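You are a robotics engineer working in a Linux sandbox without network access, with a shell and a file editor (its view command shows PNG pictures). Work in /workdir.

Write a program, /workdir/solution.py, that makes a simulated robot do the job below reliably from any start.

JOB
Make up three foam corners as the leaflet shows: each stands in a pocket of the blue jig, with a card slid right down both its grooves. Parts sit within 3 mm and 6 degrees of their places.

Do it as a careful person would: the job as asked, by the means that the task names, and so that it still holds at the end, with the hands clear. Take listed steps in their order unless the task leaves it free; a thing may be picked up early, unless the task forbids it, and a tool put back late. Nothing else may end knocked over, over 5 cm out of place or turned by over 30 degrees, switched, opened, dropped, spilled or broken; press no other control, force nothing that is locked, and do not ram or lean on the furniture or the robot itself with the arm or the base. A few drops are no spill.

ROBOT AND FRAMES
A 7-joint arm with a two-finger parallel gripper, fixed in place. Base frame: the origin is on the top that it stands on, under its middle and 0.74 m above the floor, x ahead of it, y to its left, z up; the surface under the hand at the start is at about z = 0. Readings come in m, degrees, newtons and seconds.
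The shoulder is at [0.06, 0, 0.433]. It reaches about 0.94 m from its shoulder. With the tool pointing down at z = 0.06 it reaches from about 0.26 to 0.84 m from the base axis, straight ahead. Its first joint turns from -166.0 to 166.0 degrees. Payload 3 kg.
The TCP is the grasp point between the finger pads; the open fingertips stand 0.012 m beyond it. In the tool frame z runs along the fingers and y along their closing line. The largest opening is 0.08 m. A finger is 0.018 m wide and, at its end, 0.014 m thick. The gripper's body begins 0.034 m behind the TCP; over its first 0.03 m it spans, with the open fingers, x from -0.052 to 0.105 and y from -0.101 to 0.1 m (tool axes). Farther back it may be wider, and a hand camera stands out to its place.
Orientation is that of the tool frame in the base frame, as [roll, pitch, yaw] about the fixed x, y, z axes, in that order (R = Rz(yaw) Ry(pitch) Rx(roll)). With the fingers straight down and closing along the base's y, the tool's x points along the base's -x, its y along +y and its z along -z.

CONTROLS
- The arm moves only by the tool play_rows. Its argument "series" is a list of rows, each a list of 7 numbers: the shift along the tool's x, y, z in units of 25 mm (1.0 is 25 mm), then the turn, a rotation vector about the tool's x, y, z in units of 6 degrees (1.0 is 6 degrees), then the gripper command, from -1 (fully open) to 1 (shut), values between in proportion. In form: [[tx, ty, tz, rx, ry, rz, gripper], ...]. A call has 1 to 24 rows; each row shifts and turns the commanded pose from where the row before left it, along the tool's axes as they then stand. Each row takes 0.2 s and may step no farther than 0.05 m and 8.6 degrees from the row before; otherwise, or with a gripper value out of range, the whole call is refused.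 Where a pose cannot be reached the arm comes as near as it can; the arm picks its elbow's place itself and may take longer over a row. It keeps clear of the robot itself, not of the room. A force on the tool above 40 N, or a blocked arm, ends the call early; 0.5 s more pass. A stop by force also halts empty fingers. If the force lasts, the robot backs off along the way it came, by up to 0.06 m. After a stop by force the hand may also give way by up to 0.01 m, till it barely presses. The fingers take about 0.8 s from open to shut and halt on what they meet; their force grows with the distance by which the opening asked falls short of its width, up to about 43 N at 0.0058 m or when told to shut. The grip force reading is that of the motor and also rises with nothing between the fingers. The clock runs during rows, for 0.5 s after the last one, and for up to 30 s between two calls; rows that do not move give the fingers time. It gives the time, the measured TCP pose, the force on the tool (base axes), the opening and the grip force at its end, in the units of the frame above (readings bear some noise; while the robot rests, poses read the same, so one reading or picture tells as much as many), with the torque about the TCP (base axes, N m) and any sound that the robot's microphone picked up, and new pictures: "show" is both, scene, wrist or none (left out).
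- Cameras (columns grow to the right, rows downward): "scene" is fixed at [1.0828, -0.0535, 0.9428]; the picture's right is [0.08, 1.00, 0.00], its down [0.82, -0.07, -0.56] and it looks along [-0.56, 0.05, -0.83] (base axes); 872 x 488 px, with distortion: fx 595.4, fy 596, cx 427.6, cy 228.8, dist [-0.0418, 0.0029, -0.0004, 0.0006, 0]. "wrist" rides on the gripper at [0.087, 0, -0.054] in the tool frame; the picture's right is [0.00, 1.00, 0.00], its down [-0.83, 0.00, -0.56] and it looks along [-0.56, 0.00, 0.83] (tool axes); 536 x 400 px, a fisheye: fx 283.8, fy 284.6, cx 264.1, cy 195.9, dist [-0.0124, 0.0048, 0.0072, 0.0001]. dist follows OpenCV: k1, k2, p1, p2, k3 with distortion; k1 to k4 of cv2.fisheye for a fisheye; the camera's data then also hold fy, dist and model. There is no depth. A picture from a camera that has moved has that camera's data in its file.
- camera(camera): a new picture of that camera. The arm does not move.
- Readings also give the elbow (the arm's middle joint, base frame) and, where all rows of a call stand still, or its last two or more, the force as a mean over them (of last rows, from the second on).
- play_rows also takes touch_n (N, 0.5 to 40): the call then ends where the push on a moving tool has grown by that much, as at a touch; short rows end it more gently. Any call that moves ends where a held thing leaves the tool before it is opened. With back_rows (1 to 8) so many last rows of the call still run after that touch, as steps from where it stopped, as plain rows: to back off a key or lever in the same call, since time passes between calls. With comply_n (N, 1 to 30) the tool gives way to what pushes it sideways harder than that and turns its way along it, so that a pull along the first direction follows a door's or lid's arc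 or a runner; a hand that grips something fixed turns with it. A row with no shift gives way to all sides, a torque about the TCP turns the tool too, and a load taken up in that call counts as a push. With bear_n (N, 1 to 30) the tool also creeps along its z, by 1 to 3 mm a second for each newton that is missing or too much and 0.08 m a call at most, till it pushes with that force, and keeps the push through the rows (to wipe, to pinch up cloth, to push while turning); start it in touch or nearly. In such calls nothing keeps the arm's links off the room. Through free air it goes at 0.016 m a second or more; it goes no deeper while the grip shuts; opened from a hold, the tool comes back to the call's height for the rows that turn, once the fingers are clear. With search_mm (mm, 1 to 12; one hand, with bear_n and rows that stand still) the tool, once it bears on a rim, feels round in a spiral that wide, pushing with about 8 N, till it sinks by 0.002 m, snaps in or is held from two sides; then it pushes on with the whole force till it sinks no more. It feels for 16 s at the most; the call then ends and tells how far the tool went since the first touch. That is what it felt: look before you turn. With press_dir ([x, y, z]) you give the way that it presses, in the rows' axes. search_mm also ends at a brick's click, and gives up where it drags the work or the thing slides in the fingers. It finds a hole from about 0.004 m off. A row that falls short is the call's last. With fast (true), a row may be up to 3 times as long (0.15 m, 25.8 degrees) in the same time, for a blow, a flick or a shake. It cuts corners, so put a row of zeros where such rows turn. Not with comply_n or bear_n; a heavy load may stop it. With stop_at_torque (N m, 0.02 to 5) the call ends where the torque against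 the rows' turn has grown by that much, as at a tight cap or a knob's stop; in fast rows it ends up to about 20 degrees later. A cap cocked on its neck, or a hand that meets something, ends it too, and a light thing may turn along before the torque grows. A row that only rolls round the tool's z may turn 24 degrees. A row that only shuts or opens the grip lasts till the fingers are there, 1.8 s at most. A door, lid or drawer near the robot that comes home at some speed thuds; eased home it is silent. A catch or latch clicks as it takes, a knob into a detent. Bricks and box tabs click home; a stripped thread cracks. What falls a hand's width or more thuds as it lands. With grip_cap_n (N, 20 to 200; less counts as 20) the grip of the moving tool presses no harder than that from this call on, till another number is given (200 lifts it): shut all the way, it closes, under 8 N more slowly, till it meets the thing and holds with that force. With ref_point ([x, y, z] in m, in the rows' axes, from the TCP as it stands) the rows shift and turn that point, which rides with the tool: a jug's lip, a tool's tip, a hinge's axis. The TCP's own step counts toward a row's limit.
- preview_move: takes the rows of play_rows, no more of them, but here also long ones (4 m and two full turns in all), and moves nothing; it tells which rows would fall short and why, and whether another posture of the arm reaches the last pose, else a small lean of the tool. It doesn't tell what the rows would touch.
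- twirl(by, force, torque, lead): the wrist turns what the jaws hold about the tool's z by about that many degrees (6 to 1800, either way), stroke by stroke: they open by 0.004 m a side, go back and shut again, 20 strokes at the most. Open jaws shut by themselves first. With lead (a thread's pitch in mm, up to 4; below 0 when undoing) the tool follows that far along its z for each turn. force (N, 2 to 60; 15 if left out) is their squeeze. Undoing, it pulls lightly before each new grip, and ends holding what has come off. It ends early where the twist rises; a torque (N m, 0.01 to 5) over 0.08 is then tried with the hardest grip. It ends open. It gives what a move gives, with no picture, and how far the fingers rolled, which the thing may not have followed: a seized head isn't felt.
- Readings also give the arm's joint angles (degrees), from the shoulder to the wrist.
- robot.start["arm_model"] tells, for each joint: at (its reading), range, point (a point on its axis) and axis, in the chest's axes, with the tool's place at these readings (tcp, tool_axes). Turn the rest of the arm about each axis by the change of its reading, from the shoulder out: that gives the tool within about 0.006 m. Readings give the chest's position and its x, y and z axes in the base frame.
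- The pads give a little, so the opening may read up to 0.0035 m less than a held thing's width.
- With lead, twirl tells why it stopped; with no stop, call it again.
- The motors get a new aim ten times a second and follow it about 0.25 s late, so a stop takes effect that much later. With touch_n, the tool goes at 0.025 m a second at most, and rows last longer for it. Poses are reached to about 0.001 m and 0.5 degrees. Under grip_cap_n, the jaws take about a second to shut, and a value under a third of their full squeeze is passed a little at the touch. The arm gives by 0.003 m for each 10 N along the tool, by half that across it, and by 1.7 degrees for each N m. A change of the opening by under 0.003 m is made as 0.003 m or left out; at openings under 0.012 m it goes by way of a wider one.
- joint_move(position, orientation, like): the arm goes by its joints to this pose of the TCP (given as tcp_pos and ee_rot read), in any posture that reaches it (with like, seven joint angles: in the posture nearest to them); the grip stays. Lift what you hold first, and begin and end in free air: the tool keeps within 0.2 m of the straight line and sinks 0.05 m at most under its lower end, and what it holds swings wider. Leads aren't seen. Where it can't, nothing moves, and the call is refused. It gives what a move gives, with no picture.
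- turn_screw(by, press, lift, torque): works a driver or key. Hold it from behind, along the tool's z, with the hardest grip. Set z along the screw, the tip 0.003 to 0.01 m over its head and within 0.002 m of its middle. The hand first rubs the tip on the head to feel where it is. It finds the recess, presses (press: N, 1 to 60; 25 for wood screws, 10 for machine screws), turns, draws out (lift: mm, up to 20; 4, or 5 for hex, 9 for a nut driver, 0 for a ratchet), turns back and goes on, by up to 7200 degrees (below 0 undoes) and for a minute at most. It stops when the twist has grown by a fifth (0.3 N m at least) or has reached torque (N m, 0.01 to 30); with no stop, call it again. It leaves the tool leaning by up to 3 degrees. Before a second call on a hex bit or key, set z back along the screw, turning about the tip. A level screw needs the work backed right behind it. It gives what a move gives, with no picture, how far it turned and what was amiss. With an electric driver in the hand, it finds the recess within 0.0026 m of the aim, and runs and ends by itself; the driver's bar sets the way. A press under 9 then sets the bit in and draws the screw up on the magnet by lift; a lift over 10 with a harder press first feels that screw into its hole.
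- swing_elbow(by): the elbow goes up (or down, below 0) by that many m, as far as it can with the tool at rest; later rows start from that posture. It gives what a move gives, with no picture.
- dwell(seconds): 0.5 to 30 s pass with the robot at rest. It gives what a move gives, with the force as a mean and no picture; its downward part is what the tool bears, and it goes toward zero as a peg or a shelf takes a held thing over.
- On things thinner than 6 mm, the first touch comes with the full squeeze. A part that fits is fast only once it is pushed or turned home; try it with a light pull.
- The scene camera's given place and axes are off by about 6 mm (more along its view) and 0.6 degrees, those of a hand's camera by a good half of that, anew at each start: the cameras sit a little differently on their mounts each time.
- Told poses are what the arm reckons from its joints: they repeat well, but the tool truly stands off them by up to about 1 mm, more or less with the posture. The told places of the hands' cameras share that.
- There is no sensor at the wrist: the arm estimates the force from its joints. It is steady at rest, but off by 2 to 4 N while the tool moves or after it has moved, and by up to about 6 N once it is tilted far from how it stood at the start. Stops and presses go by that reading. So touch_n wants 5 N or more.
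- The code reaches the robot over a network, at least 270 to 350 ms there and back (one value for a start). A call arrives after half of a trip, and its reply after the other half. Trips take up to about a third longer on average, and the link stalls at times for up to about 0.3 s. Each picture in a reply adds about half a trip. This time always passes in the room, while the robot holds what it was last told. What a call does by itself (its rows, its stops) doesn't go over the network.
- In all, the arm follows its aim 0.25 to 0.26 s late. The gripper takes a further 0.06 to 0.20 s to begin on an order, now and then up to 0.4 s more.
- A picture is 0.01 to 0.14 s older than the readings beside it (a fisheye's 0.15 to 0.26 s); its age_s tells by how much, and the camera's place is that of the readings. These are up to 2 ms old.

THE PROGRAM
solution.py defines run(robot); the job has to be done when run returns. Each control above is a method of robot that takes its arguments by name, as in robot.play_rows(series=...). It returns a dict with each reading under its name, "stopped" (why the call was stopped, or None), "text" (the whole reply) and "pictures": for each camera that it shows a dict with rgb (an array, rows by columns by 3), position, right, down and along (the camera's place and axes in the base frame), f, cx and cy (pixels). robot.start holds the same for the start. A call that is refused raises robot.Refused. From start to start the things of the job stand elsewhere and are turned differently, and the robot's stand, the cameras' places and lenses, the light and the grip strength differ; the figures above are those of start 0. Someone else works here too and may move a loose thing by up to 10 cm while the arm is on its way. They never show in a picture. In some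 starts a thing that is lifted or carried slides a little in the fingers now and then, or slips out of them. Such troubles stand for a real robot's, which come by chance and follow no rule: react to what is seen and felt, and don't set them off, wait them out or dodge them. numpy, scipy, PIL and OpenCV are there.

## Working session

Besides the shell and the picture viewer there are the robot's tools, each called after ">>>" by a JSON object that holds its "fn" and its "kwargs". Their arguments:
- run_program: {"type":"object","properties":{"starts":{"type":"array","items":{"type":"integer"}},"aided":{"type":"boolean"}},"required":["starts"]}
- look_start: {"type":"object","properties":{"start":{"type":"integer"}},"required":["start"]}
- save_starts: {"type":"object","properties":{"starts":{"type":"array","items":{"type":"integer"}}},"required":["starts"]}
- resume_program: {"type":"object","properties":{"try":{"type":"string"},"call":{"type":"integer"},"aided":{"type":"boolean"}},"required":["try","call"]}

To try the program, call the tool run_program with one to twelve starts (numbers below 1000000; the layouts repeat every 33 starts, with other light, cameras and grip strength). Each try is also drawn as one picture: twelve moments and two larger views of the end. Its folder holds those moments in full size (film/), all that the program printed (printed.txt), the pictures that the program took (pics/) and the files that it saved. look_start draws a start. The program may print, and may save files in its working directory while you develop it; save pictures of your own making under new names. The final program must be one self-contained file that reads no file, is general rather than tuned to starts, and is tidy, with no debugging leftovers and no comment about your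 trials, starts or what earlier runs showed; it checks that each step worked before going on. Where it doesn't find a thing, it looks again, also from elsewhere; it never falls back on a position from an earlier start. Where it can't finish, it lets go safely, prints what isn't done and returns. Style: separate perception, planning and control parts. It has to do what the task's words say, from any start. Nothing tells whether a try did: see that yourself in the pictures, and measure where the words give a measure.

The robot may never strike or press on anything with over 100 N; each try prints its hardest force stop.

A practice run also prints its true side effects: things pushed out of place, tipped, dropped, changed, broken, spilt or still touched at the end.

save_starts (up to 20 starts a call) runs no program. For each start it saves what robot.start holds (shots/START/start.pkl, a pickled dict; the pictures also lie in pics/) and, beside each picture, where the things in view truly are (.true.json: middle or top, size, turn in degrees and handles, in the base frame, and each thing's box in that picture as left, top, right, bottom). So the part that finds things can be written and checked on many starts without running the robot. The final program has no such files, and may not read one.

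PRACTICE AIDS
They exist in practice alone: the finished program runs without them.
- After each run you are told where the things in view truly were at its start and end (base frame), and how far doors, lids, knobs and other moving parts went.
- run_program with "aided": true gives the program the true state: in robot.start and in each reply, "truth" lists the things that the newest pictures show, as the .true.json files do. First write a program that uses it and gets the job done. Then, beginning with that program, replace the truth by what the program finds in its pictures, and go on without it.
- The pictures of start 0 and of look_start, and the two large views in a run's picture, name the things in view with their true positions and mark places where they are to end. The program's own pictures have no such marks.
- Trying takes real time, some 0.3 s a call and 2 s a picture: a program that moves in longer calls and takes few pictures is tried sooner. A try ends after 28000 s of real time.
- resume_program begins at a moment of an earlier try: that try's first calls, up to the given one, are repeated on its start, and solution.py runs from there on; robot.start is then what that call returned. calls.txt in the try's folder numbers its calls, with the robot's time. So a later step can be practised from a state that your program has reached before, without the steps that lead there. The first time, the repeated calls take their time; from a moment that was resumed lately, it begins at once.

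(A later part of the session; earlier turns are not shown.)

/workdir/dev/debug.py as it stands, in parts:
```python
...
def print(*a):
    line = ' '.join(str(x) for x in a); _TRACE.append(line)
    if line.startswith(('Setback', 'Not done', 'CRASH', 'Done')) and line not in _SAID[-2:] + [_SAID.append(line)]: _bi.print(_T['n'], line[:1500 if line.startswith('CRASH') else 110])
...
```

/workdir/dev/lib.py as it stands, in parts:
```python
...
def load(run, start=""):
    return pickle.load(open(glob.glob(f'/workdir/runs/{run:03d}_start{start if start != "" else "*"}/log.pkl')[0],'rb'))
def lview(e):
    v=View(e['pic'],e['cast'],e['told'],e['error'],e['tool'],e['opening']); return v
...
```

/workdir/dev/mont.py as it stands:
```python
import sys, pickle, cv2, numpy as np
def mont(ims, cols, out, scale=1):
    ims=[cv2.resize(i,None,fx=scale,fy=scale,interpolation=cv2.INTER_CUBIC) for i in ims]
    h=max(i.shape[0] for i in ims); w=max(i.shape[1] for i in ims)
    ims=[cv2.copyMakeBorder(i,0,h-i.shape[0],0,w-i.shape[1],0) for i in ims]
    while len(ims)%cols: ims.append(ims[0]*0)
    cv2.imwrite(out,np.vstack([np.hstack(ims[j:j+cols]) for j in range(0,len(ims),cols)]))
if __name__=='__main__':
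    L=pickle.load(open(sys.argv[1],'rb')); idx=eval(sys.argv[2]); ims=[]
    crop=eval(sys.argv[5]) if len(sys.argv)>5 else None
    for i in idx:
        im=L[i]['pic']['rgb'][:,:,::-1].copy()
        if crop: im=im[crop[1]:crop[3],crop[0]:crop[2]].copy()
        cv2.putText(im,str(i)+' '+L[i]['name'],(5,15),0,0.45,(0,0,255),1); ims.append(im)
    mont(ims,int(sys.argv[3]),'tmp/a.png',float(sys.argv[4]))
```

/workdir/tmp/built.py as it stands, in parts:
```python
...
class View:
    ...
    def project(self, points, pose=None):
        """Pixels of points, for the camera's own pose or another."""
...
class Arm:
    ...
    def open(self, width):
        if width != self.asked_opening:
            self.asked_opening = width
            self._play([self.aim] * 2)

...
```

View /workdir/tmp/a.png

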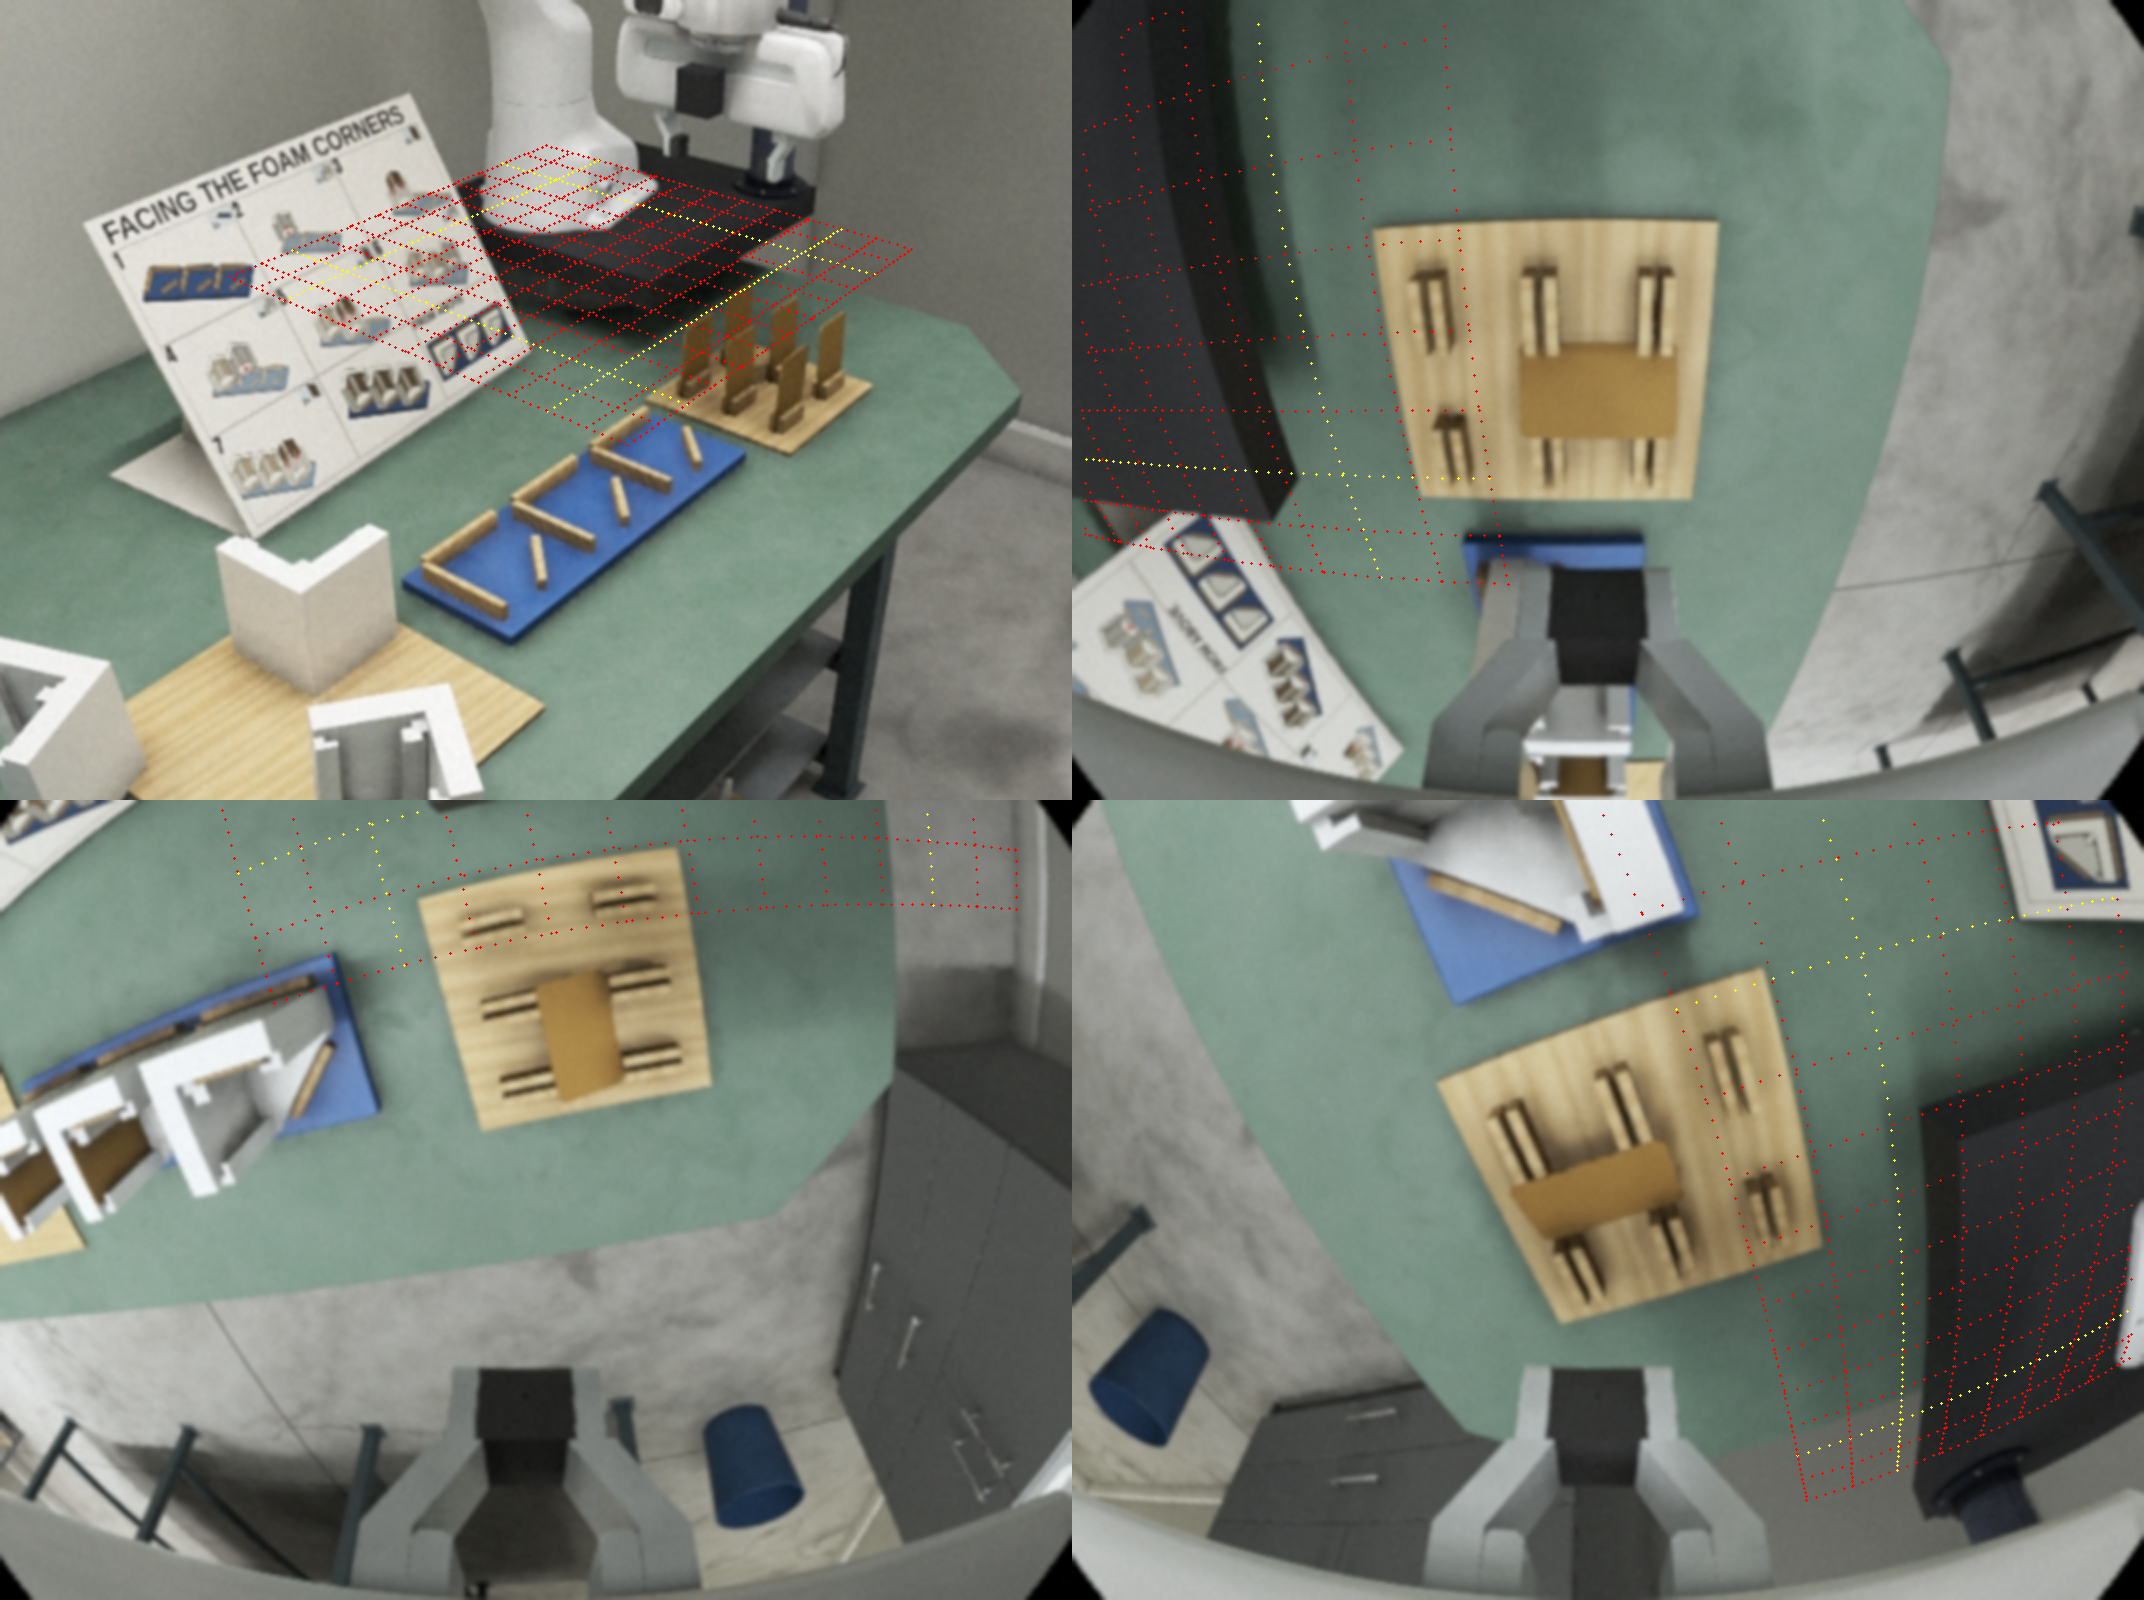

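```bash
cd /workdir; cat > dev/plinth2.py <<'EOF'
exec(open('/workdir/dev/lib.py').read())
L=load(52,26)
a,b=lview(L[205]),lview(L[204])
for p,q in (((113,239),(424.5,155.5)),((99.5,260.5),(443.5,168.5))):
    r=least_squares(lambda x: np.r_[a.project(x[None])[0]-p,b.project(x[None])[0]-q],[.2,.2,.05]); print(r.x*1e3,r.fun)
EOF
python3 dev/plinth2.py; grep -h "robot's body" runs/0[3-5]*/trace.txt | sed -E 's/.*(p\[[^]]*\]) (r\[[^]]*\]) (w[0-9.]+).*/\1 \2 \3/' | awk '!s[substr($0,1,6)]++' | head -40
```

```text
[145.28 215.54  71.37] [-0.69  0.13 -0.59 -0.04]
[146.98 214.21 101.97] [-0.01  0.   -0.01 -0.  ]
p[-116.9  311.7  321.5] r[-180.0, -4.2, -159.7] w46.5
p[-112.9  315.1  319.7] r[179.5, -3.8, -148.4] w22.0
p[-99.8 322.1 323.6] r[179.9, -4.1, -154.4] w22.3
p[-98.5 322.3 320. ] r[179.8, -4.0, -149.5] w22.3
p[-103.7  319.3  319.2] r[179.9, -3.7, -152.6] w22.3
p[-105.5  319.5  320.2] r[179.6, -4.2, -153.7] w22.3
p[-100.   320.3  323.2] r[-180.0, -4.1, -153.4] w22.3
p[-97.5 323.3 319.2] r[179.7, -3.9, -149.1] w22.3
p[-104.7  319.6  319.4] r[179.8, -4.0, -153.1] w22.3
p[-74.3 333.5 210.2] r[178.9, -2.9, -136.8] w10.5
p[160.  317.2  21.5] r[-179.9, 0.1, 165.4] w0.0
p[159.2 317.2  21.4] r[-179.9, 0.1, 165.4] w0.0
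p[ 48.8 326.6  36.1] r[-179.9, 0.0, -84.6] w9.0
p[-21.3 307.7  69.4] r[180.0, -0.1, 13.5] w0.0
p[-25.1 310.7  66.7] r[-180.0, -0.1, 10.3] w0.0
p[-19.3 301.4  69.9] r[-179.9, 0.0, 12.3] w0.0
p[-17.2 300.9  70.1] r[-179.9, 0.1, 13.2] w0.0
p[ 80.9 315.4  48.6] r[-179.9, -0.1, -91.3] w0.0
p[ 81.  315.3  49.1] r[-179.9, -0.1, -91.4] w0.0
p[126.9 273.   70.8] r[-179.9, -0.1, -1.1] w0.0
p[127.4 273.2  70.4] r[-179.9, -0.1, -1.1] w0.0
p[163.2 313.1  18.8] r[-179.8, -0.2, -91.6] w0.0
p[ 76.9 314.4  49.2] r[-179.9, -0.2, -89.9] w0.0
p[124.7 273.8  69.8] r[180.0, 0.3, -1.2] w0.0
p[125.  274.3  70.7] r[180.0, 0.3, -1.2] w0.0
p[ 79.  315.8  47.4] r[-180.0, 0.0, -91.4] w0.0
p[ 77.9 315.9  47.3] r[179.8, 0.1, -91.5] w0.0
p[164.  312.6  18.3] r[-179.8, 0.2, -92.2] w0.0
p[179.  295.4  19. ] r[180.0, 0.1, -100.1] w0.0
p[ 95.5 314.5  50.1] r[-179.8, 0.0, -106.0] w0.0
p[193.8 280.2  55. ] r[-179.9, -0.1, -126.3] w0.0
p[ 74.4 319.8  43.2] r[-179.9, 0.0, -99.8] w0.0
p[ 72.9 320.5  39.9] r[179.9, -0.1, -107.5] w0.0
p[158.4 284.3  55.2] r[-180.0, -0.1, -126.4] w0.0
p[173.4 292.9  55.2] r[-179.8, 0.2, -118.5] w22.1
p[172.8 292.9  55.2] r[-179.8, 0.2, -118.5] w22.1
p[148.5 262.6  55.4] r[179.9, -0.3, -118.9] w22.1
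p[123.9 305.1  70.4] r[-179.9, 0.2, -3.3] w0.0
p[ 93.  306.   70.1] r[-180.0, 0.1, 0.5] w0.0
p[ 66.2 305.3  69.4] r[179.8, 0.0, 4.7] w0.0
```

```bash
cd /workdir; python3 dev/tnudge.py "[(52,8),(52,14),(52,20),(52,26)]" 2>&1 | cut -c1-150
```

```text
(52, 8, 18) [596. 131.   8.] n11 cards 5 None 1.1s
(52, 8, 49) [402.  78.  17.] n22 cards 3 ('z9', 0.0, 90, 0) 0.2s
(52, 8, 52) [448.  39.   5.] n9 cards 3 ('z3', 0.0, 40, 0) 0.2s
(52, 8, 58) [441.   6.   1.] n3 cards 3 ('z-3', 0.022, 21, 0) 0.0s
(52, 14, 44) [356. 273.   1.] n2 cards 5 ('z-3', 0.0, 40, 0) 0.2s
(52, 14, 47) [331. 291.   1.] n2 cards 5 None 0.0s
(52, 14, 59) [172. 377.  25.] n1 cards 4 ('z9', 0.0, 80, 0) 2.0s
(52, 14, 62) [104. 371.  18.] n26 cards 4 ('z3', 0.0, 50, 0) 0.2s
(52, 14, 68) [ 79. 365.  17.] n24 cards 4 ('z3', 0.0, 130, 0) 1.1s
(52, 14, 76) [-39. 350.  17.] n25 cards 4 ('z3', 0.0, 130, 0) 0.4s
(52, 14, 84) [192. 387.   1.] n0 cards 3 ('z-3', 0.022, 180, 0) 0.2s
(52, 14, 87) [ 72. 509.   1.] n2 cards 3 ('z-3', 0.022, 57, 17) 0.0s
(52, 14, 118) [139. 425.   1.] n1 cards 4 ('z-3', 0.022, 56, 0) 0.1s
(52, 14, 121) [102. 453.   1.] n1 cards 4 ('z-3', 0.022, 44, 0) 0.1s
(52, 14, 127) [147. 503.   2.] n2 cards 4 ('z-3', 0.022, 105, 31) 0.1s
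(52, 14, 145) [-38. 370.  16.] n24 cards 5 ('z3', 0.0, 40, 0) 0.2s
(52, 14, 216) [127. 326.  17.] n22 cards 5 ('z3', 0.0, 40, 0) 0.4s
(52, 20, 18) [248. 310.  14.] n17 cards 5 None 1.8s
(52, 20, 25) [238. 341.  21.] n35 cards 5 None 2.2s
(52, 20, 30) [136. 443.  15.] n19 cards 4 ('z9', 0.0, 90, 0) 0.2s
(52, 20, 33) [ 80. 450.   5.] n8 cards 4 ('z0', 0.0, 50, 0) 0.1s
(52, 20, 36) [ 55. 418.   1.] n0 cards 4 ('z-3', 0.022, 80, 0) 0.0s
(52, 20, 39) [ 58. 467.   1.] n2 cards 4 ('z-3', 0.022, 29, 0) 0.0s
(52, 20, 62) [234. 365.  27.] n59 cards 5 None 0.1s
(52, 20, 69) [231. 389.  31.] n58 cards 5 None 0.1s
(52, 20, 78) [174. 324.  17.] n25 cards 4 ('z3', 0.0, 40, 0) 1.0s
(52, 20, 81) [148. 332.  16.] n25 cards 4 ('z3', 0.0, 50, 0) 0.3s
(52, 20, 122) [121. 328.  17.] n26 cards 4 ('z3', 0.0, 40, 0) 0.2s
(52, 20, 128) [204. 382.  18.] n21 cards 4 None 1.2s
(52, 20, 179) [ 86. 328.  18.] n28 cards 4 ('z3', 0.0, 40, 0) 0.7s
(52, 20, 185) [ 46. 334.  18.] n28 cards 4 ('z3', 0.0, 40, 0) 0.3s
(52, 20, 189) [145. 363.  17.] n26 cards 5 ('z3', 0.0, 80, 0) 0.2s
(52, 20, 192) [193. 330.   1.] n3 cards 4 ('z-3', 0.022, 75, 43) 0.1s
(52, 20, 198) [168. 291.   0.] n1 cards 4 ('z-3', 0.022, 105, 62) 0.1s
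(52, 26, 18) [216. 462.   2.] n3 cards 5 ('z-3', 0.0, 40, 0) 13.7s
(52, 26, 21) [237. 472.   2.] n2 cards 5 ('z-3', 0.022, 80, 0) 0.0s
(52, 26, 46) [164. 329.  27.] n3 cards 5 None 3.0s
(52, 26, 53) [164. 356.  26.] n2 cards 5 ('z9', 0.0, 80, 0) 1.8s
(52, 26, 56) [109. 374.  22.] n22 cards 5 ('z27', 0.0, 50, 0) 0.2s
(52, 26, 59) [ 74. 377.  17.] n25 cards 5 ('z3', 0.0, 50, 0) 1.0s
(52, 26, 65) [ 49. 375.  17.] n24 cards 5 ('z3', 0.0, 50, 0) 0.4s
(52, 26, 70) [227. 389.  12.] n15 cards 4 ('z-3', 0.0, 60, 0) 0.1s
(52, 26, 73) [224. 415.   2.] n1 cards 4 ('z-3', 0.022, 145, 43) 0.2s
(52, 26, 76) [336. 490.   2.] n1 cards 4 ('z-3', 0.022, 138, 79) 0.0s
(52, 26, 102) [ 18. 381.  18.] n24 cards 5 ('z3', 0.0, 50, 0) 0.4s
(52, 26, 112) [ 25. 426.  17.] n24 cards 5 ('z3', 0.0, 40, 0) 0.1s
(52, 26, 118) [ -8. 431.  18.] n24 cards 5 ('z3', 0.0, 120, 0) 0.1s
(52, 26, 122) [-123.  434.   17.] n23 cards 5 ('z7', 0.0, 40, 0) 0.1s
(52, 26, 265) [  9. 362.  18.] n24 cards 5 ('z3', 0.0, 120, 0) 0.2s
(52, 26, 277) [-23. 355.  17.] n24 cards 5 ('z3', 0.0, 130, 0) 0.2s
```

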